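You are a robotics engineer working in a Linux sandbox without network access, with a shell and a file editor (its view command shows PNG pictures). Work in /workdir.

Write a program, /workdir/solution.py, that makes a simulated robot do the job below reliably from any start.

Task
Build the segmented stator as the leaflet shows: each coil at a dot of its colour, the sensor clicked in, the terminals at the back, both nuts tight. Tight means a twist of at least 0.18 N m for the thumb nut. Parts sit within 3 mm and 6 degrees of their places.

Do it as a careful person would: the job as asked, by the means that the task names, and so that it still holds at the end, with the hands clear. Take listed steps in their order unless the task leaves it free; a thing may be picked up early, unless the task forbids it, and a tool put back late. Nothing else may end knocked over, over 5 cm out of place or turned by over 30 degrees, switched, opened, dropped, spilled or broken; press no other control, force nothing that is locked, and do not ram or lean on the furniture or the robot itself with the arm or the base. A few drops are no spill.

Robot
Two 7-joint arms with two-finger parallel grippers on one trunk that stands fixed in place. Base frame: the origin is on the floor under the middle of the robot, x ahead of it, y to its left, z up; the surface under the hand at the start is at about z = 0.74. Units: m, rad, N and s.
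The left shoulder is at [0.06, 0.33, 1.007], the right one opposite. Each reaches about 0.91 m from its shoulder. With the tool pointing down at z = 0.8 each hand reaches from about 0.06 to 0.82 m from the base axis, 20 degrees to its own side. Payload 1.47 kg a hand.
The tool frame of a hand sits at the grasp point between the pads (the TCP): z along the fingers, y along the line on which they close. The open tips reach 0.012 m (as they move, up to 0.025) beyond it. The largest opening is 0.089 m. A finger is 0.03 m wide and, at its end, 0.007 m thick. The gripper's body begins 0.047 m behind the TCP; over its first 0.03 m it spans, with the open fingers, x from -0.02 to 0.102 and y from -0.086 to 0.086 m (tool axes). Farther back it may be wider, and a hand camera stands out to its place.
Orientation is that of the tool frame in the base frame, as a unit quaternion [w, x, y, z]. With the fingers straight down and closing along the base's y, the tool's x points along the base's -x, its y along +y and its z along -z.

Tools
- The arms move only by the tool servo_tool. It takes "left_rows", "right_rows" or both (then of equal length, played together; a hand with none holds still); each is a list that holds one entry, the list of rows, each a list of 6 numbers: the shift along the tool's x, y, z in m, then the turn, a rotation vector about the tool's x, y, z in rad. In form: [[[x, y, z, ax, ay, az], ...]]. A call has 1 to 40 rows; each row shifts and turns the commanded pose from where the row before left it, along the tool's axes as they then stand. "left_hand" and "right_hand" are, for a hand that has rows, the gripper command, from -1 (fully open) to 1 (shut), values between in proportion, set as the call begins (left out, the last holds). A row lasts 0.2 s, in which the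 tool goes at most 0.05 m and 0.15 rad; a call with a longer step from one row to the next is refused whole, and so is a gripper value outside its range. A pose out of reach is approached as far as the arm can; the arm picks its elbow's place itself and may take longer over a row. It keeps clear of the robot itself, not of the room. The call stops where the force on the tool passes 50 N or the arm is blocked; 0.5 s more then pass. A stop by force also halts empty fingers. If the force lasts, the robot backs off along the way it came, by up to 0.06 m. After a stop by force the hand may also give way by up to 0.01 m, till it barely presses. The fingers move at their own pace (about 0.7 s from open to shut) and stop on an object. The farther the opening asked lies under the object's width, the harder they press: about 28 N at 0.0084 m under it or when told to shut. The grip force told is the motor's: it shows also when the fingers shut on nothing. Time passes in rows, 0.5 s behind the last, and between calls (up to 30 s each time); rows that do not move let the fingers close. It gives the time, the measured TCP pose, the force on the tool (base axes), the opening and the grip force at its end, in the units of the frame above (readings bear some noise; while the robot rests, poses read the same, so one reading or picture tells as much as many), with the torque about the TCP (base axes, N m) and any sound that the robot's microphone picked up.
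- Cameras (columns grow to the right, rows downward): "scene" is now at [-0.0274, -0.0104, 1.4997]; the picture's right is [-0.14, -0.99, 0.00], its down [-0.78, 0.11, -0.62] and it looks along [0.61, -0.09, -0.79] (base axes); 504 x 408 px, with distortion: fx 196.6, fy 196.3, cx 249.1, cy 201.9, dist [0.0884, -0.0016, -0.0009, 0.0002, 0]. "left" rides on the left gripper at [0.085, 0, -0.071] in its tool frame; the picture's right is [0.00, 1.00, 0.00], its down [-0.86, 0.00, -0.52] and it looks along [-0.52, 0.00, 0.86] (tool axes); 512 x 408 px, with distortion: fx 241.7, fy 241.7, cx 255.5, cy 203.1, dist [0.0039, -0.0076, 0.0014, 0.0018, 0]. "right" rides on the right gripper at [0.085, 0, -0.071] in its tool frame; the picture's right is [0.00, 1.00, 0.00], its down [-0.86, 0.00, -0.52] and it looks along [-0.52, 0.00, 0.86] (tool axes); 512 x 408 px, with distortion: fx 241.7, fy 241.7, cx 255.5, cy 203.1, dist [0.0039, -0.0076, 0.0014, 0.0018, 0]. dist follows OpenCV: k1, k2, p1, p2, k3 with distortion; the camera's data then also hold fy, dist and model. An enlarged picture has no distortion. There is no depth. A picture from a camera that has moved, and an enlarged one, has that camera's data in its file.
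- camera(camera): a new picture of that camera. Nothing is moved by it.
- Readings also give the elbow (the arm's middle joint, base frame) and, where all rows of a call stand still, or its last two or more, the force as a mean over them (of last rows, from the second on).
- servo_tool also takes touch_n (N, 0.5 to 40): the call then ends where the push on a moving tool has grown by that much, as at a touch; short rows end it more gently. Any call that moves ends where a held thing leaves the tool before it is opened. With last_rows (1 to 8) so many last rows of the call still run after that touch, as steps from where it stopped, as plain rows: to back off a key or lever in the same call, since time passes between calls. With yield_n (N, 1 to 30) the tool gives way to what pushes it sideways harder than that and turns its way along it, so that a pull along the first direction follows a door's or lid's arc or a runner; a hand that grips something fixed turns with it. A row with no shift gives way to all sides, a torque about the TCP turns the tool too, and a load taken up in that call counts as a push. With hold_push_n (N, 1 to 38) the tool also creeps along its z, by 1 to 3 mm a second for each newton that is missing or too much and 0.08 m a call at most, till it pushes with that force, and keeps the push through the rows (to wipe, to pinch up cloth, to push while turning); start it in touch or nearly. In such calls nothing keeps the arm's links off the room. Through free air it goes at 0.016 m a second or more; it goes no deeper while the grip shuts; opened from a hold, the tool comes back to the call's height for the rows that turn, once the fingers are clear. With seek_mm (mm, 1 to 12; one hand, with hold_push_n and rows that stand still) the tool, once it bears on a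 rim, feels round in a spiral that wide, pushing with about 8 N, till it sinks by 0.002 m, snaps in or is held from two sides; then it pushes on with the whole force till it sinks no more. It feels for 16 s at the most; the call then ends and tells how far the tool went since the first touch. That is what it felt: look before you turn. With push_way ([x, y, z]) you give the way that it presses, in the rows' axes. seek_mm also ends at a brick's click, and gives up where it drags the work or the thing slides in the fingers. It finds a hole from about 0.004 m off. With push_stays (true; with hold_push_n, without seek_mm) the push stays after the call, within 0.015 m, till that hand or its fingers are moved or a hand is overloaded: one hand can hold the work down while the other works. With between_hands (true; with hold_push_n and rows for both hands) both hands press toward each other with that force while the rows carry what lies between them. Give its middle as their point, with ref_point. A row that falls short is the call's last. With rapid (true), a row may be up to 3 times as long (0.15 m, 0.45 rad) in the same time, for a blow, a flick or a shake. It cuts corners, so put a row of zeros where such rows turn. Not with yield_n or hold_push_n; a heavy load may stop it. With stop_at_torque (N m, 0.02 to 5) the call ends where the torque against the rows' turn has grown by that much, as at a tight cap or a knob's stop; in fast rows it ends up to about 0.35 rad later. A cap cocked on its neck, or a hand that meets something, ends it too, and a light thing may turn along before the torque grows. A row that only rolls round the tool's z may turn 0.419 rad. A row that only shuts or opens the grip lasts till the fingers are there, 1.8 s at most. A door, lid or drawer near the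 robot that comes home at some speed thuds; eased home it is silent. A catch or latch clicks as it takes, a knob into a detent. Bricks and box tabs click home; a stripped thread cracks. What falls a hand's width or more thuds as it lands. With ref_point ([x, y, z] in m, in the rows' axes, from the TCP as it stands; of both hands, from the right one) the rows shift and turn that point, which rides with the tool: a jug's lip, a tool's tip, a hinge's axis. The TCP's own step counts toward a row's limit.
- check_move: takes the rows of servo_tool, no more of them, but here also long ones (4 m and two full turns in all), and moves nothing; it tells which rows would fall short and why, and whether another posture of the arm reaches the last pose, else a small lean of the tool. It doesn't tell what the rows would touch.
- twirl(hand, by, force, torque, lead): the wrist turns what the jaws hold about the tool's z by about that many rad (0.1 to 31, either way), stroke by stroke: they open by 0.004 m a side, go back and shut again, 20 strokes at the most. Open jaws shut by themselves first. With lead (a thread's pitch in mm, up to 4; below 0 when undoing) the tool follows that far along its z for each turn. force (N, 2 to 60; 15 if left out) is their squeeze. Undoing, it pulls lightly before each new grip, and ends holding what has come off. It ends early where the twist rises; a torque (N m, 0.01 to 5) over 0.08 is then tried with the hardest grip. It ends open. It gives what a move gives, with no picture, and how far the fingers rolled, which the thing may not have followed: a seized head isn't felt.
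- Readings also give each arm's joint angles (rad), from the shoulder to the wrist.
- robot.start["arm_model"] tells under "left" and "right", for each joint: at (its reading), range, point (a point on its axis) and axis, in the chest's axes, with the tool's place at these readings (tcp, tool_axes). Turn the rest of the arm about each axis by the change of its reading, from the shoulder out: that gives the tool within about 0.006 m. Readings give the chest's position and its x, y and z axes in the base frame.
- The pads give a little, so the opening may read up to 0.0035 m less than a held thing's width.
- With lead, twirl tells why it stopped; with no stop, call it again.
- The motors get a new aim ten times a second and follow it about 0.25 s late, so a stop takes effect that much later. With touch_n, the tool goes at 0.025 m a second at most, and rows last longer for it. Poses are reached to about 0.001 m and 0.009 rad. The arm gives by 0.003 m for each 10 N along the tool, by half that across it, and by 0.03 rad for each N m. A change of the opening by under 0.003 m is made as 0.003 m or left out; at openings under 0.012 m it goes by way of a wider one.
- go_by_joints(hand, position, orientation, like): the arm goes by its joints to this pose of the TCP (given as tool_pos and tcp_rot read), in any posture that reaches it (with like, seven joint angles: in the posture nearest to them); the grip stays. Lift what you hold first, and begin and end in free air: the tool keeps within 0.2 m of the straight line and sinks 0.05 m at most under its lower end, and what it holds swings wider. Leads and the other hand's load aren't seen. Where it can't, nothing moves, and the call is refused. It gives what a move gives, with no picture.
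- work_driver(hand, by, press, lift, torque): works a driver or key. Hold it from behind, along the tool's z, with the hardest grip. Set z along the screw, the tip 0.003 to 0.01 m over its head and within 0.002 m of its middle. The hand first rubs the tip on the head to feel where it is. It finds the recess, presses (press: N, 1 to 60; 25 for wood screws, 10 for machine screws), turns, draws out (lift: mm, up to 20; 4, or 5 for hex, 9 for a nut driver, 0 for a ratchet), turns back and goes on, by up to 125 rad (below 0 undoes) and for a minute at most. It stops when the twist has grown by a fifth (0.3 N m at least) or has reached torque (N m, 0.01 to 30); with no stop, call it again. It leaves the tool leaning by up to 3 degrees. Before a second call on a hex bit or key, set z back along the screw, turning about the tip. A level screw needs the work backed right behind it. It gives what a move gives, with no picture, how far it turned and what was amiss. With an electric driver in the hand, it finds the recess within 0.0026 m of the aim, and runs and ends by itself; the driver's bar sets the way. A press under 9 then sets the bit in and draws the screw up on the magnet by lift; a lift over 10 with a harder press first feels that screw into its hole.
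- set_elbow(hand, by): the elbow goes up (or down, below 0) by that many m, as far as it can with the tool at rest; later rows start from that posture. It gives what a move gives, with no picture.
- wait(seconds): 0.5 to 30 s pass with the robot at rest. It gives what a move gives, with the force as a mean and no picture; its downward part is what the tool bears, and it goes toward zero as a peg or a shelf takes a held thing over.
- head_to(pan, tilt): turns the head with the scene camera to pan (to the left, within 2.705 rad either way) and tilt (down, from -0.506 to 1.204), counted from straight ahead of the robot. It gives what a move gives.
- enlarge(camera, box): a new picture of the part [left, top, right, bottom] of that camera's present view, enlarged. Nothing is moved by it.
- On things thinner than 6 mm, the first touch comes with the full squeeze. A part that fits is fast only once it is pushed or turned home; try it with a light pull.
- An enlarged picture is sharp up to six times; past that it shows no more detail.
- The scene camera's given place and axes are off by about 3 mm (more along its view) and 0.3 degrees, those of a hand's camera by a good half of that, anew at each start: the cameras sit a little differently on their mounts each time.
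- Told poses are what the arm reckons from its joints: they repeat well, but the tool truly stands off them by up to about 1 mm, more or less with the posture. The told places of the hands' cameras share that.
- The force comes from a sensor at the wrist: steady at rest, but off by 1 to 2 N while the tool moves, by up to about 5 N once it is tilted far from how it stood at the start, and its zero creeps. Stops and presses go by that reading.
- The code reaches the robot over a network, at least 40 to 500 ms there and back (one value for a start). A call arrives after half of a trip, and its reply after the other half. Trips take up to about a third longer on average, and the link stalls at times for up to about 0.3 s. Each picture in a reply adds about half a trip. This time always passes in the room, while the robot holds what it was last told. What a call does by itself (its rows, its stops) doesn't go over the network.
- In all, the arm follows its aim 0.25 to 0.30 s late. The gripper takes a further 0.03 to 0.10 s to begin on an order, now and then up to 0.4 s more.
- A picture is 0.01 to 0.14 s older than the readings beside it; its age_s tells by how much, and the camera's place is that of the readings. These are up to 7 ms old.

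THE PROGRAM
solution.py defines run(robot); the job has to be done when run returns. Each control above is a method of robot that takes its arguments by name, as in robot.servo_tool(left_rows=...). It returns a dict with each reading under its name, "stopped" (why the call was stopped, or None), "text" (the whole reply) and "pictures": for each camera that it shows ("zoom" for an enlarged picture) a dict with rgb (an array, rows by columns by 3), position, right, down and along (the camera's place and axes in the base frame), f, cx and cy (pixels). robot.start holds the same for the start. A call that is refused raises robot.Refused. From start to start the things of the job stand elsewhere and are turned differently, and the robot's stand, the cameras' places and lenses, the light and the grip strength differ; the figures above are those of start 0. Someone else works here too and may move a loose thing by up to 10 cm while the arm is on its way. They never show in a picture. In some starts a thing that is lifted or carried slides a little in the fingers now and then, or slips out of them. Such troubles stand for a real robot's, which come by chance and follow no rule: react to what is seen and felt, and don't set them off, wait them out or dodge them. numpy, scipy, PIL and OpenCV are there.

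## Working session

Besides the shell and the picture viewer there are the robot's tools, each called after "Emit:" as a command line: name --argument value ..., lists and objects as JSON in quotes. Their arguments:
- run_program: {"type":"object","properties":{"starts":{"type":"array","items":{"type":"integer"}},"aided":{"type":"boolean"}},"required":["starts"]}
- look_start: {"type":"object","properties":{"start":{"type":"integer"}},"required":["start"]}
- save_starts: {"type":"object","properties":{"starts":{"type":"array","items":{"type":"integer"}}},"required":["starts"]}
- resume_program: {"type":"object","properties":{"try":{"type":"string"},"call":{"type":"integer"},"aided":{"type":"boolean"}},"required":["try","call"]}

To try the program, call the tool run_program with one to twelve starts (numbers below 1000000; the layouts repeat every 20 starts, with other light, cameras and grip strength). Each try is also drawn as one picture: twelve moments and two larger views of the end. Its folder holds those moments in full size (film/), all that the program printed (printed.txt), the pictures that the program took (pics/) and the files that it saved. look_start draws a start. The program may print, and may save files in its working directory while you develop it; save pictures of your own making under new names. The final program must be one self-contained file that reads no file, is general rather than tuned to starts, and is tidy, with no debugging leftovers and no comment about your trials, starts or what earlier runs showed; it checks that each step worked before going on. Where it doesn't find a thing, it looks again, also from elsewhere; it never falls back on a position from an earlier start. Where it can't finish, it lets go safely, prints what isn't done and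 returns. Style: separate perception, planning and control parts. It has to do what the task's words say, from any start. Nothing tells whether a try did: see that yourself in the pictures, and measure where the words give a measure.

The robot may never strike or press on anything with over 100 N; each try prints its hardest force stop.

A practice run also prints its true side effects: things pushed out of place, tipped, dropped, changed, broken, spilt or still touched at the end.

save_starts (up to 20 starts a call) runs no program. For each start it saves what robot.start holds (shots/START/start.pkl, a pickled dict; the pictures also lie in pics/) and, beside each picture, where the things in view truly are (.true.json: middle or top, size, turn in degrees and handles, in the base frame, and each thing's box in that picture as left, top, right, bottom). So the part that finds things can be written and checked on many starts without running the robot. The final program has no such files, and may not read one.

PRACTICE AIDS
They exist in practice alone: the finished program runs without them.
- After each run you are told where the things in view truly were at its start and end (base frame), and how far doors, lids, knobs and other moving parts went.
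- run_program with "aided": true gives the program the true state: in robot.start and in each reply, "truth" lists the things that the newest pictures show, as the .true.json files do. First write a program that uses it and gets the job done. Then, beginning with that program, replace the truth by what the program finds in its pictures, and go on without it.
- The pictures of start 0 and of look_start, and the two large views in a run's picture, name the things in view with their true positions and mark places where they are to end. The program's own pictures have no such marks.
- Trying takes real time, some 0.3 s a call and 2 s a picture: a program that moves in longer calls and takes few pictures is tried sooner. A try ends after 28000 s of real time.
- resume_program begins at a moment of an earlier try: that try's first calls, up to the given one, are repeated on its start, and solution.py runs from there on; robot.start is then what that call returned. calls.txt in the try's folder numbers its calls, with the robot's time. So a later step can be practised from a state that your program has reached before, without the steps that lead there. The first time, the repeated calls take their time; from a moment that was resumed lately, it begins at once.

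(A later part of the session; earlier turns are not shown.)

Emit:
run_program --starts '[9]'

```text
start 9: the program crashed; ended at 577 s after 349 calls; force stops 0; side effects: sg rest is still touched; picture: runs/014_start9/film.png
truly, at the start (base frame, m): red coil segment middle [0.322, 0.236, 0.77], turned 1.0 degrees; red coil segment middle [0.324, 0.178, 0.77], turned 4.0 degrees; yellow coil segment middle [0.378, 0.237, 0.77], turned -2.0 degrees; yellow coil segment middle [0.38, 0.179, 0.77], turned 1.0 degrees; blue coil segment middle [0.434, 0.239, 0.77], turned -5.0 degrees; blue coil segment middle [0.436, 0.181, 0.77], turned -2.0 degrees; red coil segment middle [0.325, 0.12, 0.77], turned 7.0 degrees; red coil segment middle [0.326, 0.062, 0.77], turned 10.0 degrees; yellow coil segment middle [0.381, 0.121, 0.77], turned 4.0 degrees; yellow coil segment middle [0.382, 0.063, 0.77], turned 7.0 degrees; blue coil segment middle [0.437, 0.123, 0.77], turned 1.0 degrees; blue coil segment middle [0.438, 0.065, 0.77], turned 4.0 degrees; black bus ring middle [0.387, -0.318, 0.756], turned -95.0 degrees; red bus ring middle [0.338, -0.543, 0.766], turned 91.0 degrees; yellow bus ring middle [0.597, -0.39, 0.764], turned 90.0 degrees; blue bus ring middle [0.581, -0.578, 0.764], turned 120.0 degrees
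truly, at the end (base frame, m): red coil segment middle [0.523, -0.138, 0.778], turned -44.0 degrees; red coil segment middle [0.506, -0.149, 0.778], turned -75.0 degrees; yellow coil segment middle [0.533, -0.12, 0.778], turned -15.0 degrees; yellow coil segment middle [0.457, -0.12, 0.778], turned -165.0 degrees; blue coil segment middle [0.484, -0.148, 0.778], turned -104.0 degrees; blue coil segment middle [0.467, -0.138, 0.778], turned -136.0 degrees; red coil segment middle [0.467, -0.081, 0.778], turned 135.0 degrees; red coil segment middle [0.484, -0.071, 0.778], turned 106.0 degrees; yellow coil segment middle [0.456, -0.099, 0.778], turned 165.0 degrees; yellow coil segment middle [0.534, -0.099, 0.778], turned 15.0 degrees; blue coil segment middle [0.505, -0.071, 0.778], turned 75.0 degrees; blue coil segment middle [0.524, -0.082, 0.778], turned 44.0 degrees; black bus ring middle [0.494, -0.11, 0.806], turned -90.0 degrees; red bus ring middle [0.336, -0.541, 0.764], turned 91.0 degrees; yellow bus ring middle [0.597, -0.39, 0.764], turned 90.0 degrees; blue bus ring middle [0.581, -0.578, 0.764], turned 120.0 degrees
Traceback (most recent call last):
  File "solution.py", line 1712, in run
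    b.rise(); b.arm.go(rest=1); save_state(b,n); f(a)
                                                 ~^^^
  File "solution.py", line 1638, in fit_ring
    self.install(RINGS[colour], self.seat(shift(z=top), yaws, entry=STUD_TOP - top + RING_THICKNESS))
    ~~~~~~~~~~~~^^^^^^^^^^^^^^^^^^^^^^^^^^^^^^^^^^^^^^^^^^^^^^^^^^^^^^^^^^^^^^^^^^^^^^^^^^^^^^^^^^^^^
  File "solution.py", line 1593, in install
    target = self.pick(kind, seat())
  File "solution.py", line 1533, in pick
    self.grip(thing, plan)
    ~~~~~~~~~^^^^^^^^^^^^^
  File "solution.py", line 1504, in grip
    raise Trouble(f"the fingers met something {left / MM:.0f} mm over their place at the {kind.name}")
<run_path>.Trouble: the fingers met something 6 mm over their place at the red ring
```

```bash
cd /workdir && grep -E "put|press" runs/014_start9/log.txt | cut -c1-100 | head -24 | paste - - | cut -c1-150; grep -E "late|then" runs/014_start9/log.txt; sed -n '/STATE sensor/,$p' runs/014_start9/log.txt | cut -c1-170; grep -vE "^(==|clock|left|right|chest|head)" runs/014_start9/texts.txt | cut -c1-150 | sed 's/[0-9]\+/N/g' | sort | uniq -c | sort -rn | head -8
```

```text
[131 c70 v24] put (0, 0) height 0.00 left 0.42 [-0.1, -0.2, -0.4] [0.28, -0.1]	[136 c74 v24] press 0.01 [-1.9, 1.4, 6.5] 
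[167 c90 v27] put (0, 0) height 10.00 left 0.25 [-0.1, -0.7, -1.5] [-0.05, 0.02]	[172 c94 v27] press -0.29 [-0.8, 1.1, 6.0] 
[199 c110 v30] put (0, 0) height 0.00 left 0.96 [-2.4, -1.0, 0.8] [-0.21, -0.07]	[205 c114 v30] press 0.11 [-1.4, 0.8, 5.0] 
[229 c130 v33] put (0, 0) height 9.50 left -0.87 [-0.1, -0.4, -2.0] [0.17, -0.07]	[234 c134 v33] press 0.01 [-1.9, 1.4, 5.4] 
[257 c150 v36] put (0, 0) height 0.00 left 1.16 [-0.4, -0.1, 1.0] [0.42, -0.14]	[262 c154 v36] press -0.09 [-2.5, 2.0, 6.5] 
[288 c170 v39] put (0, 0) height 9.50 left -0.74 [0.1, -0.4, -1.6] [0.62, 0.04]	[294 c174 v39] press -0.09 [0.3, -0.4, -0.1] 
[322 c190 v42] put (0, 0) height 9.50 left -0.71 [-0.1, -0.4, -1.5] [-0.05, 0.22]	[327 c194 v42] press -0.09 [-0.1, -0.1, 0.5] 
[351 c210 v45] put (0, 0) height 10.00 left -0.22 [0.1, -0.6, -1.6] [-0.12, 0.23]	[357 c214 v45] press -0.09 [-1.2, 0.9, 5.8] 
[381 c230 v48] put (0, 0) height 9.50 left 0.04 [0.4, -0.4, -1.3] [-0.28, 0.14]	[386 c234 v48] press -0.19 [-2.0, 1.6, 6.8] 
[418 c251 v51] put (0, 0) height 10.00 left -0.05 [0.4, -0.7, -1.5] [-0.23, -0.1]	[423 c255 v51] press -0.29 [-1.3, 1.2, 6.2] 
[450 c271 v54] put (0, 0) height 10.00 left -0.15 [0.1, -0.8, -1.5] [-0.18, 0.34]	[455 c275 v54] press -0.19 [-1.2, 1.5, 6.1] 
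[482 c291 v57] put (0, 0) height 10.00 left 1.15 [-1.2, -0.5, -0.8] [-0.41, 0.41]	[487 c295 v57] press -0.29 [-1.2, 1.2, 4.5] 
[489 c297 v57] STATE sensor
[494 c301 v59] seen sensor <[269.7, -68.1, 747.9] y-102.4 t91.9> 1.00 [-0.21, 0.33, -1.56]
[494 c301 v59] post None
[508 c306 v59] grip sensor left 1.00 1.42 left 1.51 width 14.00 [0.1, -0.7, 0.1] [0.87, 0.25, 0.01, 2.51, 1.84, 0.64, -2.62]
[516 c310 v60] held 0.96 [1.02, 0.18, 0.13] [-0.03, -0.06, 0.03] 14.00 [1.24, 0.59, -0.06, 1.74, -0.85, 1.13, -0.93]
[516 c310 v60] dots 3 [-0.13, -0.09, -0.08] 0.04 0.10
[519 c311 v60] entry [0.28, 0.36, 0.17]
[521 c312 v60] put (0, 0) height 0.00 left 19.08 [0.2, -0.9, -0.5] [0.54, 0.41]
[521 c313 v60] entry [0.17, 0.35, -0.17]
[523 c314 v60] put (1, 0) height 0.00 left 2.38 [-1.2, 0.2, 3.8] [0.23, 0.12]
[534 c321 v60] press 1.41 [-1.3, 2.8, 10.6] 
[536 c323 v60] STATE black
[540 c327 v62] seen black ring <[387.8, -318.5, 758.4] y-4.5 t0.3> 0.7873 [-0.0214, -0.7185, 0.9371]
[548 c331 v62] grip black ring left 0.00 0.19 left -0.03 width 20.40 [0.5, -0.7, 0.5] [1.07, 0.96, 0.05, 1.13, -0.04, 1.05, -1.58]
[553 c335 v63] held 0.7988 [-0.64, -0.21, -0.14] [0.23, -0.4, -0.48] 20.40 [0.78, 0.44, -0.01, 1.72, 0.01, 0.98, -1.85]
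[553 c335 v63] dots 6 [-0.26, 0.03, 0.06] 0.05 0.14
[554 c336 v63] entry [-0.11, -1.02, 0.13]
[557 c337 v63] put (0, 0) height 1.00 left -0.59 [1.9, 0.5, -1.6] [-0.14, -0.24]
[560 c340 v63] STATE red
[570 c346 v65] seen red ring <[342.4, -539.7, 753.7] y-179.2 t6.4> 0.8371 [-1.11, 1.13, -1.98]
     66 N.N times; it has an f, cx and cy of its own
      4 stopped in row N (left hand): the force on the tool changed by as much as was asked; the commanded pose now lies on the row's line, as far along as th
      1 stopped in row N (right hand): the force on the tool changed by as much as was asked; the commanded pose now lies on the row's line, as far along as t
      1 stopped in row N (right hand): the force on the tool changed by as much as was asked; the commanded pose now lies on the row's line, as far along as 
      1 stopped in row N (left hand): the force on the tool changed by as much as was asked; the commanded pose now lies on the row's line, as far along as t
```

```bash
cd /workdir && ls && wc -l src/*.py && cat build.sh && cat devtail.py && cat x1.py
```

```text
base0.py
build.sh
cal1.py
data
dev.py
devtail.py
dimfit.py
explore2.py
explore3.py
explore4.py
kin_test.py
meas.py
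mont.py
my
pics
reach0.py
runs
shots
solution.py
src
src_old
start0
t1.py
t2.py
t3.py
t4.py
vv.py
x1.py
  100 src/a_head.py
  299 src/b_shapes.py
  210 src/c_view.py
  328 src/d_find.py
   80 src/e_kin.py
  180 src/f_plan.py
  121 src/g_ctrl.py
  337 src/h_job.py
 1655 total
#!/bin/bash
# ./build.sh [extra.py]  -> dev build ; ./build.sh final -> clean build
cd /workdir
if [ "$1" = final ]; then cat src/*.py | grep -vE '^\s*(for .*: )?log\(' > solution.py; else cat src/*.py devtail.py $1 > solution.py; fi
python -c "
import time;t=time.time();exec(open('/workdir/solution.py').read());print('ok',round(time.time()-t,1),'s',len(open('/workdir/solution.py').readlines()),'lines')"


# ---- DEV ONLY
import pickle as _pickle, os as _os, time as _time
_LOG=open('log.txt','a') if '/runs/' in _os.getcwd() else None
_STATE={'clock':0,'views':0,'calls':0}
def _fmt(x):
    if isinstance(x,np.ndarray) and x.shape==(4,4): return '<%s y%.1f t%.1f>'%((x[:3,3]*1000).round(1).tolist(),yaw_of(x)/DEG,tilt_of(x)/DEG)
    if isinstance(x,np.ndarray): return str(x.astype(float).round(4 if np.abs(x).max()<1 and x.size==3 and x[-1]>0.7 else 2).tolist())
    if isinstance(x,(float,np.floating)): return '%.4f'%x if 0.7<x<0.9 else '%.2f'%x
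    return str(x)
def log(*a):
    line='[%.0f c%d v%d] '%(_STATE['clock'],_STATE['calls'],_STATE['views']-1)+' '.join(_fmt(x) for x in a)
    if _LOG: _LOG.write(line+'\n'); _LOG.flush()
    else: print(line)
_call=Link.call
def _logged_call(self,control,**kw):
    try: r=_call(self,control,**kw)
    finally: _STATE['calls']+=1
    _STATE['clock']=r.get('clock',_STATE['clock'])
    if control=='enlarge': _STATE['pic']=r['pictures']['zoom']
    if _LOG:
        with open('texts.txt','a') as f: f.write('== c%d %s %s\n%s\n'%(_STATE['calls'],control,{k:(v if 'rows' not in k else len(v[0])) for k,v in kw.items()},r['text']))
    return r
Link.call=_logged_call
_look=Arm.look
def _logged_look(self,*a,**kw):
    v=_look(self,*a,**kw)
    if _LOG:
        h=self.held
        _pickle.dump(dict(pic=_STATE['pic'],mount=self.mount,width=self.width,correction=self.correction,gains=self.gains,arm=self.name,housing=self.housing,held=h and (h.kind.name,h.in_tool,h.width)),open('v%d.pkl'%_STATE['views'],'wb'))
    _STATE['views']+=1
    return v
Arm.look=_logged_look
def save_state(b,name):
    be=b.bench
    _pickle.dump(dict(calls=_STATE['calls'],arm=b.arm.name,arms={n:dict(correction=a.correction,gains=a.gains,housing=a.housing,aim=a.aim,mount=a.mount,lens={k:v for k,v in a.lens.items()},kin=dict(a.kinematics.__dict__)) for n,a in b.arms.items()},
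        housing=be.housing,dots=be.dots,seated=[(k.name,f) for k,f in be.seated],things=[(t.kind.name,t.frame,t.support) for t in be.things],post=be.post,bare=be.bare),open('state_%s.pkl'%name,'wb'))
    log('STATE',name)
def load_state(robot,path):
    d=_pickle.load(open(path,'rb')); K={k.name:k for k in ALL_KINDS}
    b=Builder.__new__(Builder); b.link=Link(robot); b.arms={}
    for n,x in d['arms'].items():
        a=Arm.__new__(Arm); a.link=b.link; a.name=n; a.held=None; k=Kinematics.__new__(Kinematics); k.__dict__.update(x.pop('kin')); a.kinematics=k; a.__dict__.update(x); b.arms[n]=a
    be=b.bench=Bench(); be.housing=d['housing']; be.dots=d['dots']; be.seated=[(K[n],f) for n,f in d['seated']]; be.things=[Thing(K[n],f,s) for n,f,s in d['things']]; be.post=d['post']; be.bare=d['bare']
    b.planner=Planner(be,{n:a.kinematics for n,a in b.arms.items()}); b.arm=b.arms[d['arm']]; _STATE['calls']=d['calls']
    return b
def steps(b):
    out=[('coil%d'%s,b.fit_coil,s) for c in COILS for s in range(12) if b.bench.dots[s]==c]
    return out+[('sensor',lambda _:b.fit_sensor(),0)]+[(c,b.fit_ring,c) for c in RINGS]+[('nut%d'%s,b.fit_nut,s) for s in (1,-1)]
def run(robot):
    if FROM:
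        b=load_state(robot,'/workdir/runs/%s/state_%s.pkl'%FROM); todo=steps(b); todo=todo[[n for n,_,_ in todo].index(FROM[1]):]
    else:
        b=Builder(robot); b.prepare(); todo=steps(b)
    for n,f,a in todo:
        b.rise(); b.arm.go(rest=1); save_state(b,n); f(a)
    b.go_to(PARKS[b.arm.name])
FROM=None
```

```bash
cd /workdir && cat src/a_head.py src/b_shapes.py
```

```text
"""Builds the segmented stator of the leaflet with two arms.

The file has five parts: shapes of the things, perception, planning, control
and the steps of the job. Lengths are in m, angles in rad, forces in N. A pose
is a 4 x 4 matrix in the base frame, and `a_in_b` is the pose of a in b's frame.
"""
import itertools
from dataclasses import dataclass, field, replace
from functools import lru_cache

import cv2
import numpy as np
from scipy import ndimage
from scipy.optimize import least_squares
from scipy.spatial import ConvexHull
from scipy.spatial.transform import Rotation

MM = 0.001
DEG = np.pi / 180
X, Y, UP = np.eye(3)
norm = np.linalg.norm
inv = np.linalg.inv


class Trouble(Exception):
    """A step did not work; the text says what was seen or felt."""


def pose(place=(0, 0, 0), turn=(0, 0, 0)):
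    """Pose from a place and a rotation vector or matrix."""
    matrix = np.eye(4)
    turn = np.asarray(turn, float)
    matrix[:3, :3] = turn if turn.ndim == 2 else cv2.Rodrigues(turn)[0]
    matrix[:3, 3] = place
    return matrix


def shift(x=0.0, y=0.0, z=0.0):
    return pose((x, y, z))


def spin(x=0.0, y=0.0, z=0.0):
    return pose(turn=(x, y, z))


def level(place, yaw=0.0):
    return pose(place, (0, 0, yaw))


def raised(frame, height):
    return shift(z=height) @ frame


def carry(frame, points):
    return np.asarray(points, float) @ frame[:3, :3].T + frame[:3, 3]


def turn_of(frame):
    return Rotation.from_matrix(frame[:3, :3]).as_rotvec()


def yaw_of(frame):
    return np.arctan2(frame[1, 0] - frame[0, 1], frame[0, 0] + frame[1, 1])


def tilt_of(frame):
    return np.arccos(np.clip(frame[2, 2], -1, 1))


def unit(vector):
    return vector / np.maximum(norm(vector, axis=-1, keepdims=True), 1e-12)


def wrap(angle):
    return (angle + np.pi) % (2 * np.pi) - np.pi


def apart(a, b):
    """Level distance between two poses."""
    return norm(a[:2, 3] - b[:2, 3])


def heading(angle):
    return np.array([np.cos(angle), np.sin(angle), 0.0])


def all_round(step):
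    return np.arange(0, 2 * np.pi - 1e-6, step)


def circle(radius, z=0.0, count=48, centre=(0, 0), start=0.0, end=2 * np.pi):
    angles = start + (end - start) * (np.arange(count) + 0.5) / count
    return np.c_[centre[0] + radius * np.cos(angles), centre[1] + radius * np.sin(angles), np.full(count, z)]


def lattice(*axes):
    return np.stack(np.meshgrid(*axes, indexing="ij"), -1).reshape(-1, len(axes)).astype(float)


DOWN = spin(y=np.pi)


# =============================================================================
# Shapes of the things and of the hand
# =============================================================================

class Shape:
    """Convex solids, points on their surfaces, and points on the edges that a picture can show.

    An edge point is a row of 12 numbers: its place, the edge's way and the
    normals of the two faces that meet there.
    """

    def __init__(self):
        self.solids = []
        self.points = np.zeros((0, 3))
        self.edges = np.zeros((0, 12))

    def add_points(self, points):
        points = np.vstack([self.points, points])
        self.points = points[np.unique(np.round(points / (1.5 * MM)), axis=0, return_index=True)[1]]
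        return self

    def solid(self, corners, spacing=None):
        """Adds a convex solid; with a spacing, its edges are looked for."""
        hull = ConvexHull(corners)
        self.solids.append(planes_of(corners))
        points, rows = [corners[hull.vertices]], [self.edges]
        for face, neighbours in enumerate(hull.neighbors):
            for other in neighbours[neighbours > face]:
                normals = hull.equations[[face, other], :3]
                a, b = corners[np.intersect1d(hull.simplices[face], hull.simplices[other])]
                points.append(np.linspace(a, b, int(norm(b - a) / (3 * MM)) + 2))
                if spacing and normals[0] @ normals[1] < 0.9999:
                    count = int(round(norm(b - a) / spacing + 0.2))
                    for along in (np.arange(count) + 0.5) / max(count, 1):
                        rows.append(np.r_[a + along * (b - a), unit(b - a), normals.ravel()][None])
        self.edges = np.vstack(rows)
        return self.add_points(np.vstack(points))

    def wall(self, line, low, high, inward=False):
        """Adds the edges of an upright wall along a line that runs to the left round the thing."""
        ways = unit(np.gradient(line, axis=0, edge_order=2))
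        sides = np.cross(ways, UP) * (-1 if inward else 1)
        for z, face in ((high, UP), (low, -UP)):
            if z is not None:
                places = np.c_[line[:, :2], np.full(len(line), z)]
                self.edges = np.vstack([self.edges, np.c_[places, ways, np.tile(face, (len(line), 1)), sides]])
                self.add_points(places)
        return self

    def placed(self, frame):
        """The solids' planes with the thing at a pose."""
        return [planes @ inv(frame) for planes in self.solids]

    def lowest(self, frame):
        return carry(frame, self.points)[:, 2].min()


def planes_of(corners):
    return np.unique(ConvexHull(corners).equations.round(6), axis=0)


def prism(outline, *heights):
    return np.array([(x, y, z) for z in heights for x, y in outline], float)


def lathe(*profile, centre=(0, 0), count=32):
    return np.vstack([circle(radius, z, count, centre) for radius, z in profile])


def mirrored(*half):
    return list(half) + [(x, -y) for x, y in half if y]


# The housing's frame is in the middle of its rim, x toward the back.
ROUGH_TABLE_Z = 0.74
RIM_HEIGHT = 48 * MM
DOT_RADIUS, DOT_SIZE = 56.7 * MM, 3 * MM
SLOT_ANGLES = (15 + 30 * np.arange(12)) * DEG
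PLATE_TOP, SLOT_FLOOR, MANDREL_TOP = -40 * MM, -36 * MM, -12 * MM
STUD_RADIUS, STUD_TOP = 66 * MM, 52 * MM
SOCKET = np.array([-69.3, 0.0, 0.0]) * MM

# A coil's frame is in its middle, x toward its wide back.
COIL_HALF, COIL_LENGTH, COIL_RADIUS = 26 * MM, 24 * MM, 39.5 * MM

# A ring's frame is in the middle of its top, with the ears on y.
RING_OUTER, RING_INNER, RING_THICKNESS = 55.9 * MM, 38.2 * MM, 4 * MM
TERMINALS = {"red": 30 * DEG, "yellow": 0.0, "blue": -30 * DEG}

# The frames of the nut and the sensor are in the middle of what is gripped, z up.
NUT_RADIUS, NUT_HALF, NUT_FOOT = 12.8 * MM, 5 * MM, 11 * MM
SENSOR_RADIUS, SENSOR_HALF, SENSOR_TIP = 6.9 * MM, 10.75 * MM, 28 * MM
PIN_CORNERS = lathe((1.9 * MM, -SENSOR_TIP), (1.9 * MM, -SENSOR_HALF), count=12)
POST_RADIUS, POST_HEIGHT = 7 * MM, 24 * MM


def housing_shape():
    """The housing on its plate, and the leaflet's stand behind it."""
    shape = Shape()
    shape.add_points(lattice(np.arange(-80, 81, 4), np.arange(-80, 81, 4), [-40]) * MM)
    shape.add_points(lattice([190], np.arange(-160, 161, 6), np.arange(-48, 200, 6)) * MM)
    shape.add_points(lathe(*[(r * MM, 0) for r in (52, 56, 60)], *[(61 * MM, -z * MM) for z in range(4, 40, 4)], count=120))
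    shape.add_points(lathe(*[(r * MM, MANDREL_TOP) for r in range(3, 28, 4)], count=48))
    shape.solid(lathe((8.7 * MM, PLATE_TOP), (8.7 * MM, 0), centre=SOCKET, count=16))
    for centre in ((0, STUD_RADIUS), (0, -STUD_RADIUS)):
        shape.solid(lathe((8 * MM, PLATE_TOP), (8 * MM, 0), centre=centre, count=16))
        shape.solid(lathe((3.2 * MM, 0), (3.2 * MM, STUD_TOP), centre=centre, count=12))
    for centre in lattice([-70 * MM, 70 * MM], [-70 * MM, 70 * MM]):
        shape.add_points(circle(4 * MM, PLATE_TOP + 5 * MM, 8, centre))
    return shape


def coil_shape():
    """Painted caps, flanges and a label round the bare shoe, yoke and winding."""
    shoe = mirrored((-12.0, 6.4), (-9.85, 6.85))
    shoe_end = mirrored((-11.2, 5.9), (-9.85, 6.1))
    yoke = mirrored((4.95, 11.7), (10.3, 13.1), (11.6, 6.5), (12.0, 0))
    yoke_end = mirrored((5.25, 10.9), (9.8, 12.3), (10.8, 6.3), (11.2, 0))
    shape = Shape()
    for wide, narrow in ((shoe, shoe_end), (yoke, yoke_end)):
        shape.solid(np.vstack([prism(wide, 17.6, 25.2), prism(narrow, 26)]) * MM, 1.2 * MM)
        shape.solid(np.vstack([prism(wide, -22, -25.2), prism(narrow, -26)]) * MM, 1.2 * MM)
        shape.solid(prism(wide, -22, 17.6) * MM)
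    for flange in (mirrored((-9.85, 6.9), (-9.0, 7.2)), mirrored((4.05, 10.45), (4.95, 10.75))):
        shape.solid(prism(flange, -25.6, 25.6) * MM, 2 * MM)
    shape.solid(prism(mirrored((-6.5, 5.45), (1.5, 7.55)), 24.7, 25.2) * MM, 1.2 * MM)
    return shape.solid(prism(mirrored((-8.3, 6.2), (3.9, 9.2)), -24, 24) * MM)


def hoop_shape():
    """A ring without its ears."""
    shape = Shape().wall(circle(RING_OUTER, 0, 72), -RING_THICKNESS, 0)
    return shape.wall(circle(RING_INNER, 0, 60), -RING_THICKNESS, 0, inward=True)


def ring_shape(colour):
    shape = Shape()
    low = -RING_THICKNESS
    gaps = sorted([-90 * DEG, 90 * DEG] + ([TERMINALS[colour]] if colour in TERMINALS else []))
    for start, end in zip(gaps, gaps[1:] + [gaps[0] + 2 * np.pi]):
        shape.wall(circle(RING_OUTER, 0, int((end - start) / 0.06), (0, 0), start + 0.17, end - 0.17), low, 0)
    shape.wall(circle(RING_INNER, 0, 60), low, 0, inward=True)
    shape.add_points(lathe((43 * MM, 0), (49 * MM, 0), (RING_OUTER, 0), count=90))
    for side in (-1, 1):
        centre = (0, side * STUD_RADIUS)
        shape.wall(circle(9.2 * MM, 0, 26, centre, side * np.pi / 2 - 2.0, side * np.pi / 2 + 2.0), low, 0)
        shape.wall(circle(3.9 * MM, 0, 16, centre), low, 0, inward=True)
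    if colour in TERMINALS:
        centre = STUD_RADIUS * heading(TERMINALS[colour])
        shape.solid(lathe((6.5 * MM, low), (6.5 * MM, 12 * MM), centre=centre, count=16), 2 * MM)
        shape.solid(lathe((4 * MM, 0), (4 * MM, 24 * MM), centre=centre, count=8))
    return shape


def nut_shape():
    shape = Shape().solid(lathe((NUT_RADIUS, -NUT_HALF), (NUT_RADIUS, NUT_HALF), count=48), 1.5 * MM)
    shape.solid(lathe((6.5 * MM, -NUT_FOOT), (6.5 * MM, -NUT_HALF), count=24), 1.5 * MM)
    return shape.wall(circle(3.3 * MM, 0, 20), None, NUT_HALF, inward=True)


def sensor_shape():
    radius, half = SENSOR_RADIUS, SENSOR_HALF
    body = lathe((radius - MM, -half), (radius, MM - half), (radius, half - MM), (radius - MM, half))
    return Shape().solid(body, 1.2 * MM).solid(PIN_CORNERS)


def finger_reach(width):
    """How far the finger tips stand beyond the TCP at an opening."""
    return np.sqrt((55 * MM) ** 2 - (width / 2 - 9 * MM) ** 2) - 29.85 * MM


@dataclass
class HandShape:
    """The hand in the tool frame; its last solid is the camera."""
    corners: np.ndarray
    solids: list


@lru_cache(maxsize=None)
def hand_shape(width):
    half, tip = width / 2 / MM, finger_reach(width) / MM
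    finger = [lattice((-15, 15), (half, half + 7), (tip - 43, tip)),
              lattice((-8, 8), (half + 7, half + 13.5), (tip - 50, tip - 6)),
              lattice((-15, 15), (half + 3, half + 19), (tip - 72, tip - 39)),
              np.vstack([lattice((-10, 10), (half + 7, half + 19), (tip - 42,)),
                         lattice((-10, 10), (half + 7, min(half + 54, 87)), (tip - 66, tip - 80))])]
    body = [np.vstack([lattice((-24, 24), (-54, 54), (-47,)), lattice((-38, 38), (-56, 56), (-150,))]),
            lattice((-45, 45), (-45, 45), (-260, -150)),
            lattice((64, 104), (-19, 19), (-125, -66))]
    parts = [corners * (1, side, 1) * MM for corners in finger for side in (1, -1)] + [corners * MM for corners in body]
    return HandShape(np.vstack(parts), [planes_of(corners) for corners in parts])


@dataclass(eq=False)
class Grasp:
    """The tool's pose in a thing's frame, the width there, its cost, and whether the thing can be fitted in it."""
    tool: np.ndarray
    width: float
    cost: float
    fitting: bool


def pinch(tips, way, across, width, cost=0.0, fitting=True):
    """Both grasps that bring the middle of the finger tips to a point."""
    way = unit(np.asarray(way, float))
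    tool = pose(np.asarray(tips) - way * finger_reach(width), np.c_[np.cross(across, way), across, way])
    return [Grasp(tool @ spin(z=roll), width, cost, fitting) for roll in (0, np.pi)]


def leaning(side, angle):
    """The way of a hand that comes from a thing's top and leans toward a side."""
    return -np.cos(angle) * UP - np.sin(angle) * np.asarray(side, float)


def coil_grasps():
    grasps = []
    for aside in (0, 3, -3, 6, -6):
        grasps += pinch((0, aside * MM, COIL_HALF - 9 * MM), -UP, X, COIL_LENGTH, abs(aside) / 10)
    for side, across, width in ((Y, X, COIL_LENGTH), (-Y, X, COIL_LENGTH), (X, Y, 26.2 * MM), (-X, Y, 26.2 * MM)):
        for lean, height, depth in itertools.product((45, 55, 35, 90, 135), (12, 0), (1, -3, 5)):
            way = leaning(side, lean * DEG)
            cost = 6 + abs(lean - 45) / 20 + abs(depth - 1) / 8
            grasps += pinch(height * MM * UP + depth * MM * way + 4 * MM * X * (across is Y), way, across, width, cost, False)
    return grasps


def ring_grasps(colour):
    grasps = []
    width = RING_OUTER - np.sqrt(RING_INNER ** 2 - (15 * MM) ** 2)
    for angle, depth in itertools.product(all_round(15 * DEG), (4.5, 3.3)):
        tips = (RING_OUTER - width / 2) * heading(angle) - depth * MM * UP
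        grasps += pinch(tips, -UP, heading(angle), width, 4.5 - depth)
    return grasps


def nut_grasps():
    grasps = []
    for angle, depth in itertools.product(all_round(30 * DEG)[:6], (4, 0)):
        grasps += pinch(-depth * MM * UP, -UP, heading(angle), 2 * NUT_RADIUS, (4 - depth) / 4)
    for side, lean in itertools.product((X, -X), (20, 45, 90, 135, 180)):
        way = leaning(side, lean * DEG)
        grasps += pinch(4 * MM * way, way, Y, 2 * NUT_RADIUS, 6 + lean / 45, False)
    return grasps


def sensor_grasps():
    grasps = []
    for angle in all_round(30 * DEG)[:6]:
        grasps += pinch(-2 * MM * UP, -UP, heading(angle), 2 * SENSOR_RADIUS)
    for lean, along, depth in itertools.product((45, 55, 35, 90, 135), (2, -3, 7, -8, 12), (5.4, 3.5)):
        way = leaning(X, lean * DEG)
        corner = np.array([-depth, 0, along]) * MM
        tips = corner if lean == 90 else corner + 15 * MM * unit(X - (X @ way) * way)
        cost = 1 + abs(lean - 45) / 15 + abs(along - 2) / 5 + (5.4 - depth) / 2
        grasps += pinch(tips, way, Y, 2 * SENSOR_RADIUS, cost, lean < 60 and abs(along - 2) < 6)
    for along in (19, -19):
        grasps += pinch(np.array([-5.4, 0, along]) * MM, -X, Y, 2 * SENSOR_RADIUS, 9, False)
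    return grasps + pinch(np.array([-5.0, 0, -28]) * MM, -X, Y, 4 * MM, 10, False)


@dataclass(eq=False)
class Kind:
    """A sort of part.

    `rests` are the turns in which it can lie, the usual one first, and `heart`
    is the middle of its paint.
    """
    name: str
    paint: str
    shape: Shape
    grasps: list
    rests: list
    count: int = 1
    heart: tuple = (0, 0, 0)
    round: bool = False

    def resting(self, rest, place, yaw):
        """Its pose on a level surface at a place."""
        return level(np.asarray(place) - self.shape.lowest(rest) * UP, yaw) @ rest


def make_kinds():
    on_side = [spin(y=np.pi / 2), spin(y=-np.pi / 2)]
    on_side += [spin(x=side * np.pi / 2) @ spin(z=side * 15 * DEG) for side in (1, -1)]
    coil, grasps = coil_shape(), coil_grasps()
    coils = {colour: Kind(f"{colour} coil", colour, coil, grasps, [np.eye(4)] + on_side, 4, (MM, 0, 23 * MM))
             for colour in ("red", "yellow", "blue")}
    rings = {colour: Kind(f"{colour} ring", colour, ring_shape(colour), ring_grasps(colour), [np.eye(4)])
             for colour in ("black", "red", "yellow", "blue", "grey")}
    sensor = Kind("sensor", "green", sensor_shape(), sensor_grasps(), [spin(y=-np.pi / 2), np.eye(4)], round=True)
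    nut = Kind("thumb nut", "brass", nut_shape(), nut_grasps(), [spin(y=-a * DEG) for a in (0, 43, 90, 180)], 2, round=True)
    return coils, rings, sensor, nut


COILS, RINGS, SENSOR, NUT = make_kinds()
HOUSING, HOOP, PIN = housing_shape(), hoop_shape(), Shape().solid(PIN_CORNERS, MM)
POST = Shape().solid(lathe((POST_RADIUS, -POST_HEIGHT), (POST_RADIUS, 0), count=16), 2 * MM)
```

```bash
cd /workdir && cat src/c_view.py
```

```text
# =============================================================================
# Perception: pictures, and the poses of things in them
# =============================================================================

# Weights of red, green and blue that make each paint stand out from the bench.
PAINTS = {"red": (1.0, -1.8, 0.8), "yellow": (-0.2, 1.0, -1.0), "blue": (-1.0, 0.0, 1.0),
          "green": (-1.0, 1.1, -0.1), "brass": (1.3, 0.0, -1.7), "black": (-0.4, -0.4, -0.4)}
# Each paint's hue and how far that strays, in degrees, and its least saturation.
HUES = {"red": (357, 13, 0.4), "yellow": (48, 12, 0.5), "blue": (222, 25, 0.45), "green": (135, 30, 0.35), "brass": (38, 12, 0.42)}
TABLE_COLOUR = np.array([168.0, 156.0, 130.0])


def hidden_by(solids, eye, points, margin=0.0):
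    """Which points have a solid, grown by a margin, between them and the eye."""
    hidden = np.zeros(len(points), bool)
    rays = eye - points
    for planes in solids:
        heights = points @ planes[:, :3].T + planes[:, 3] - margin
        slopes = rays @ planes[:, :3].T
        crossings = -heights / np.where(np.abs(slopes) < 1e-12, 1e-12, slopes)
        enter = np.where(slopes < 0, crossings, 0).max(axis=1)
        leave = np.where(slopes >= 0, crossings, 1).min(axis=1)
        hidden |= (enter < leave) & (leave > 0)
    return hidden


def sample(image, pixels):
    flat = pixels.reshape(-1, pixels.shape[-2], 2).astype(np.float32)
    values = cv2.remap(image, flat, None, cv2.INTER_LINEAR, borderMode=cv2.BORDER_REPLICATE)
    return values.reshape(pixels.shape[:-1] + image.shape[2:])


@dataclass
class Map:
    """A picture laid onto a level: colours, places and which cells are seen. Rows run along x."""
    rgb: np.ndarray
    places: np.ndarray
    seen: np.ndarray
    step: float

    def peaks(self, score, least, spacing):
        """The places and scores of a score's summits, the highest first."""
        score = np.where(self.seen, score, 0)
        summits = (score > least) & (score == ndimage.maximum_filter(score, int(spacing / self.step)))
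        order = np.argsort(-score[summits])
        return list(zip(self.places[summits][order], score[summits][order]))

    def filtered(self, image, points, weights=1.0):
        """For each cell, the weighted mean of an image at points around it."""
        cells = np.round(points[:, :2] / self.step).astype(int)
        reach = np.abs(cells).max()
        kernel = np.zeros((2 * reach + 1, 2 * reach + 1), np.float32)
        np.add.at(kernel, tuple((cells + reach).T), weights / len(points))
        return cv2.filter2D(np.float32(image * self.seen), -1, kernel, borderType=cv2.BORDER_CONSTANT)


class View:
    """An enlarged picture of a hand's camera, with the hand that hides a part of it."""

    def __init__(self, picture, mount, width, correction=np.eye(4), gains=1.0):
        self.raw = np.asarray(picture["rgb"], np.float32)
        self.focal = picture["f"]
        self.middle = np.array([picture["cx"], picture["cy"]])
        self.size = np.array(self.raw.shape[1::-1])
        self.told = camera_pose(picture)
        self.tool = self.told @ inv(mount)
        self.hand = [planes @ inv(self.tool) for planes in hand_shape(round(width, 4)).solids[:-2]]
        self.correct(correction, gains)

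    def correct(self, correction, gains):
        self.rgb = (self.raw * gains).astype(np.float32)
        self.camera = self.told @ correction
        self.eye = self.camera[:3, 3]
        self.fields = {}

    def project(self, points, camera=None):
        camera = self.camera if camera is None else camera
        local = (points - camera[:3, 3]) @ camera[:3, :3]
        return self.middle + self.focal * local[..., :2] / np.maximum(local[..., 2:], 0.005)

    def on_level(self, pixels, z):
        """Where the rays of pixels meet a height."""
        pixels = np.asarray(pixels, float)
        rays = np.concatenate([(pixels - self.middle) / self.focal, np.ones_like(pixels[..., :1])], -1) @ self.camera[:3, :3].T
        return self.eye + rays * (z - self.eye[2]) / np.minimum(rays[..., 2:], -1e-3)

    def pixel_size(self, point):
        return (point - self.eye) @ self.camera[:3, 2] / self.focal

    def shows(self, points, margin=1.5 * MM):
        points = np.atleast_2d(points)
        pixels = self.project(points)
        inside = np.all((pixels > 3) & (pixels < self.size - 4), axis=1)
        return inside & ~hidden_by(self.hand, self.eye, points, margin)

    def colours(self, points):
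        return sample(self.field("colour"), self.project(points))

    def field(self, paint):
        """The picture as the strength of a paint, or in colour for a thing without one."""
        if paint not in self.fields:
            image = self.rgb @ np.float32(PAINTS[paint]) if paint in PAINTS else self.rgb
            self.fields[paint] = cv2.GaussianBlur(image, (0, 0), 0.8)
        return self.fields[paint]

    def map(self, z, centre=None, half=0.39, step=1.5 * MM):
        centre = self.on_level(self.middle, z) if centre is None else centre
        span = np.arange(-round(half / step), round(half / step) + 1) * step
        places = lattice(centre[0] + span, centre[1] + span, [z]).reshape(len(span), len(span), 3)
        coarse = places[::4, ::4]
        seen = self.shows(coarse.reshape(-1, 3), 3 * MM).reshape(coarse.shape[:2])
        seen = ndimage.binary_erosion(seen, border_value=1).repeat(4, 0).repeat(4, 1)[:len(span), :len(span)]
        return Map(self.colours(places), places, seen, step)


def camera_pose(picture):
    axes = np.array([picture["right"], picture["down"], picture["along"]], float).T
    return pose(picture["position"], Rotation.from_matrix(axes).as_matrix())


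def outline(view, shape, frame, creases=False):
    """The edge points of a thing at a pose that a view shows.

    Gives their places in the thing's frame, their pixels and the picture's
    way out of the thing at each.
    """
    eye = carry(inv(frame), view.eye)
    edges = shape.edges
    facing = np.einsum("nij,nj->ni", edges[:, 6:].reshape(-1, 2, 3), eye - edges[:, :3]) > 0
    keep = facing[:, 0] != facing[:, 1]
    if creases:
        keep |= facing[:, 0] & (np.sum(edges[:, 6:9] * edges[:, 9:], axis=1) < 0.5)
    edges = edges[keep & (norm(np.cross(edges[:, 3:6], unit(eye - edges[:, :3])), axis=1) > 0.3)]
    out = unit(edges[:, 6:9] + edges[:, 9:])
    places = carry(frame, edges[:, :3])
    seen = ~hidden_by(shape.solids, eye, edges[:, :3] + 0.3 * MM * out) & view.shows(places, 1.0 * MM)
    edges, out, places = edges[seen], out[seen], places[seen]
    pixels = view.project(places)
    ways = unit(view.project(carry(frame, edges[:, :3] + 0.1 * MM * edges[:, 3:6])) - pixels)
    across = ways[:, ::-1] * (1, -1)
    outward = view.project(carry(frame, edges[:, :3] + 0.1 * MM * out)) - pixels
    across *= np.where(np.sum(across * outward, axis=1) < 0, -1, 1)[:, None]
    return edges[:, :3], pixels, across


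def find_edges(view, paint, pixels, across, reach):
    """For each edge point, how far out the likeliest edge lies (pixels) and how sharp it is."""
    offsets = np.arange(-np.ceil(reach) - 2, np.ceil(reach) + 2.1, 0.5)
    along = across[:, ::-1] * (1, -1)
    lines = pixels[:, None] + across[:, None] * offsets[None, :, None]
    image = view.field(paint)
    profile = sum(sample(image, lines + side * along[:, None]) for side in (-1.5, 0, 1.5)) / 3
    drop = profile[:, :-4] - profile[:, 4:]
    drop = drop if paint in PAINTS else norm(drop, axis=-1)
    offsets = offsets[2:-2]
    peak = (drop[:, 1:-1] >= drop[:, :-2]) & (drop[:, 1:-1] > drop[:, 2:])
    liking = np.sqrt(np.maximum(drop[:, 1:-1], 0)) * peak * np.exp(-0.5 * (offsets[1:-1] / (0.6 * reach)) ** 2)
    best, rows = liking.argmax(axis=1) + 1, np.arange(len(drop))
    before, at, after = drop[rows, best - 1], drop[rows, best], drop[rows, best + 1]
    between = np.clip(0.5 * (before - after) / np.minimum(before - 2 * at + after, -1e-6), -0.5, 0.5)
    return offsets[best] + 0.5 * between, np.where(liking.max(axis=1) > 0, at, 0)


@dataclass
class Fit:
    """A pose, and the share of the outline that the pictures bear out."""
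    frame: np.ndarray
    support: float = 0.0


def refine(views, shape, paint, frame, slack, reach=3 * MM):
    """Draws a pose onto the edges in the views.

    `slack` is how far the pose may be off: along the base's three axes, then
    round them. All views but the last may slip a little, as the arm's reckoning does.
    """
    start, faint = frame, 5.0
    slack = np.r_[slack, np.full(2 * len(views) - 2, 0.3 * MM), 1e-6, 1e-6]
    slips = np.zeros((len(views), 2))
    fit = Fit(frame)
    for narrowing in (1.0, 1.0, 0.7, 0.5, 0.35, 0.25, 0.15, 0.1, 0.1):
        jacobians, gaps, weights, agreeing = [], [], [], []
        for number, view in enumerate(views):
            places, pixels, across = outline(view, shape, frame, paint not in PAINTS)
            if len(places) < 8:
                continue
            size = view.pixel_size(frame[:3, 3])
            span = max(2.5, narrowing * reach / size)
            gap, sharpness = find_edges(view, paint, pixels + slips[number] / size, across, span)
            arms = places @ frame[:3, :3].T
            jacobian = np.zeros((len(places), len(slack)))
            for column, move in enumerate([*np.eye(3), *(np.cross(axis, arms) for axis in np.eye(3))]):
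                jacobian[:, column] = np.sum((view.project(arms + frame[:3, 3] + 1e-5 * move) - pixels) * across, axis=1) / 1e-5
            jacobian[:, 6 + 2 * number:8 + 2 * number] = across / size
            jacobians.append(jacobian)
            gaps.append(gap)
            weights.append(np.clip((sharpness - faint) / (3 * faint), 0, 1) / (1 + (gap / (0.35 * span)) ** 2) ** 2)
            agreeing.append((sharpness > faint) & (np.abs(gap) < max(1.0, 0.35 * MM / size)))
        if not gaps:
            return Fit(frame)
        jacobian, gap, weight = np.vstack(jacobians), np.concatenate(gaps), 0.3 * np.concatenate(weights)
        drift = np.r_[frame[:3, 3] - start[:3, 3], turn_of(frame @ inv(start)), slips.ravel()]
        step = np.linalg.solve(jacobian.T * weight @ jacobian + np.diag(slack ** -2.0),
                               jacobian.T @ (weight * gap) - drift / slack ** 2)
        frame = pose(frame[:3, 3] + step[:3], spin(*step[3:6])[:3, :3] @ frame[:3, :3])
        slips += step[6:].reshape(-1, 2)
        fit = Fit(frame, min(np.concatenate(agreeing).mean(), agreeing[-1].mean() + 0.1))
    return fit
```

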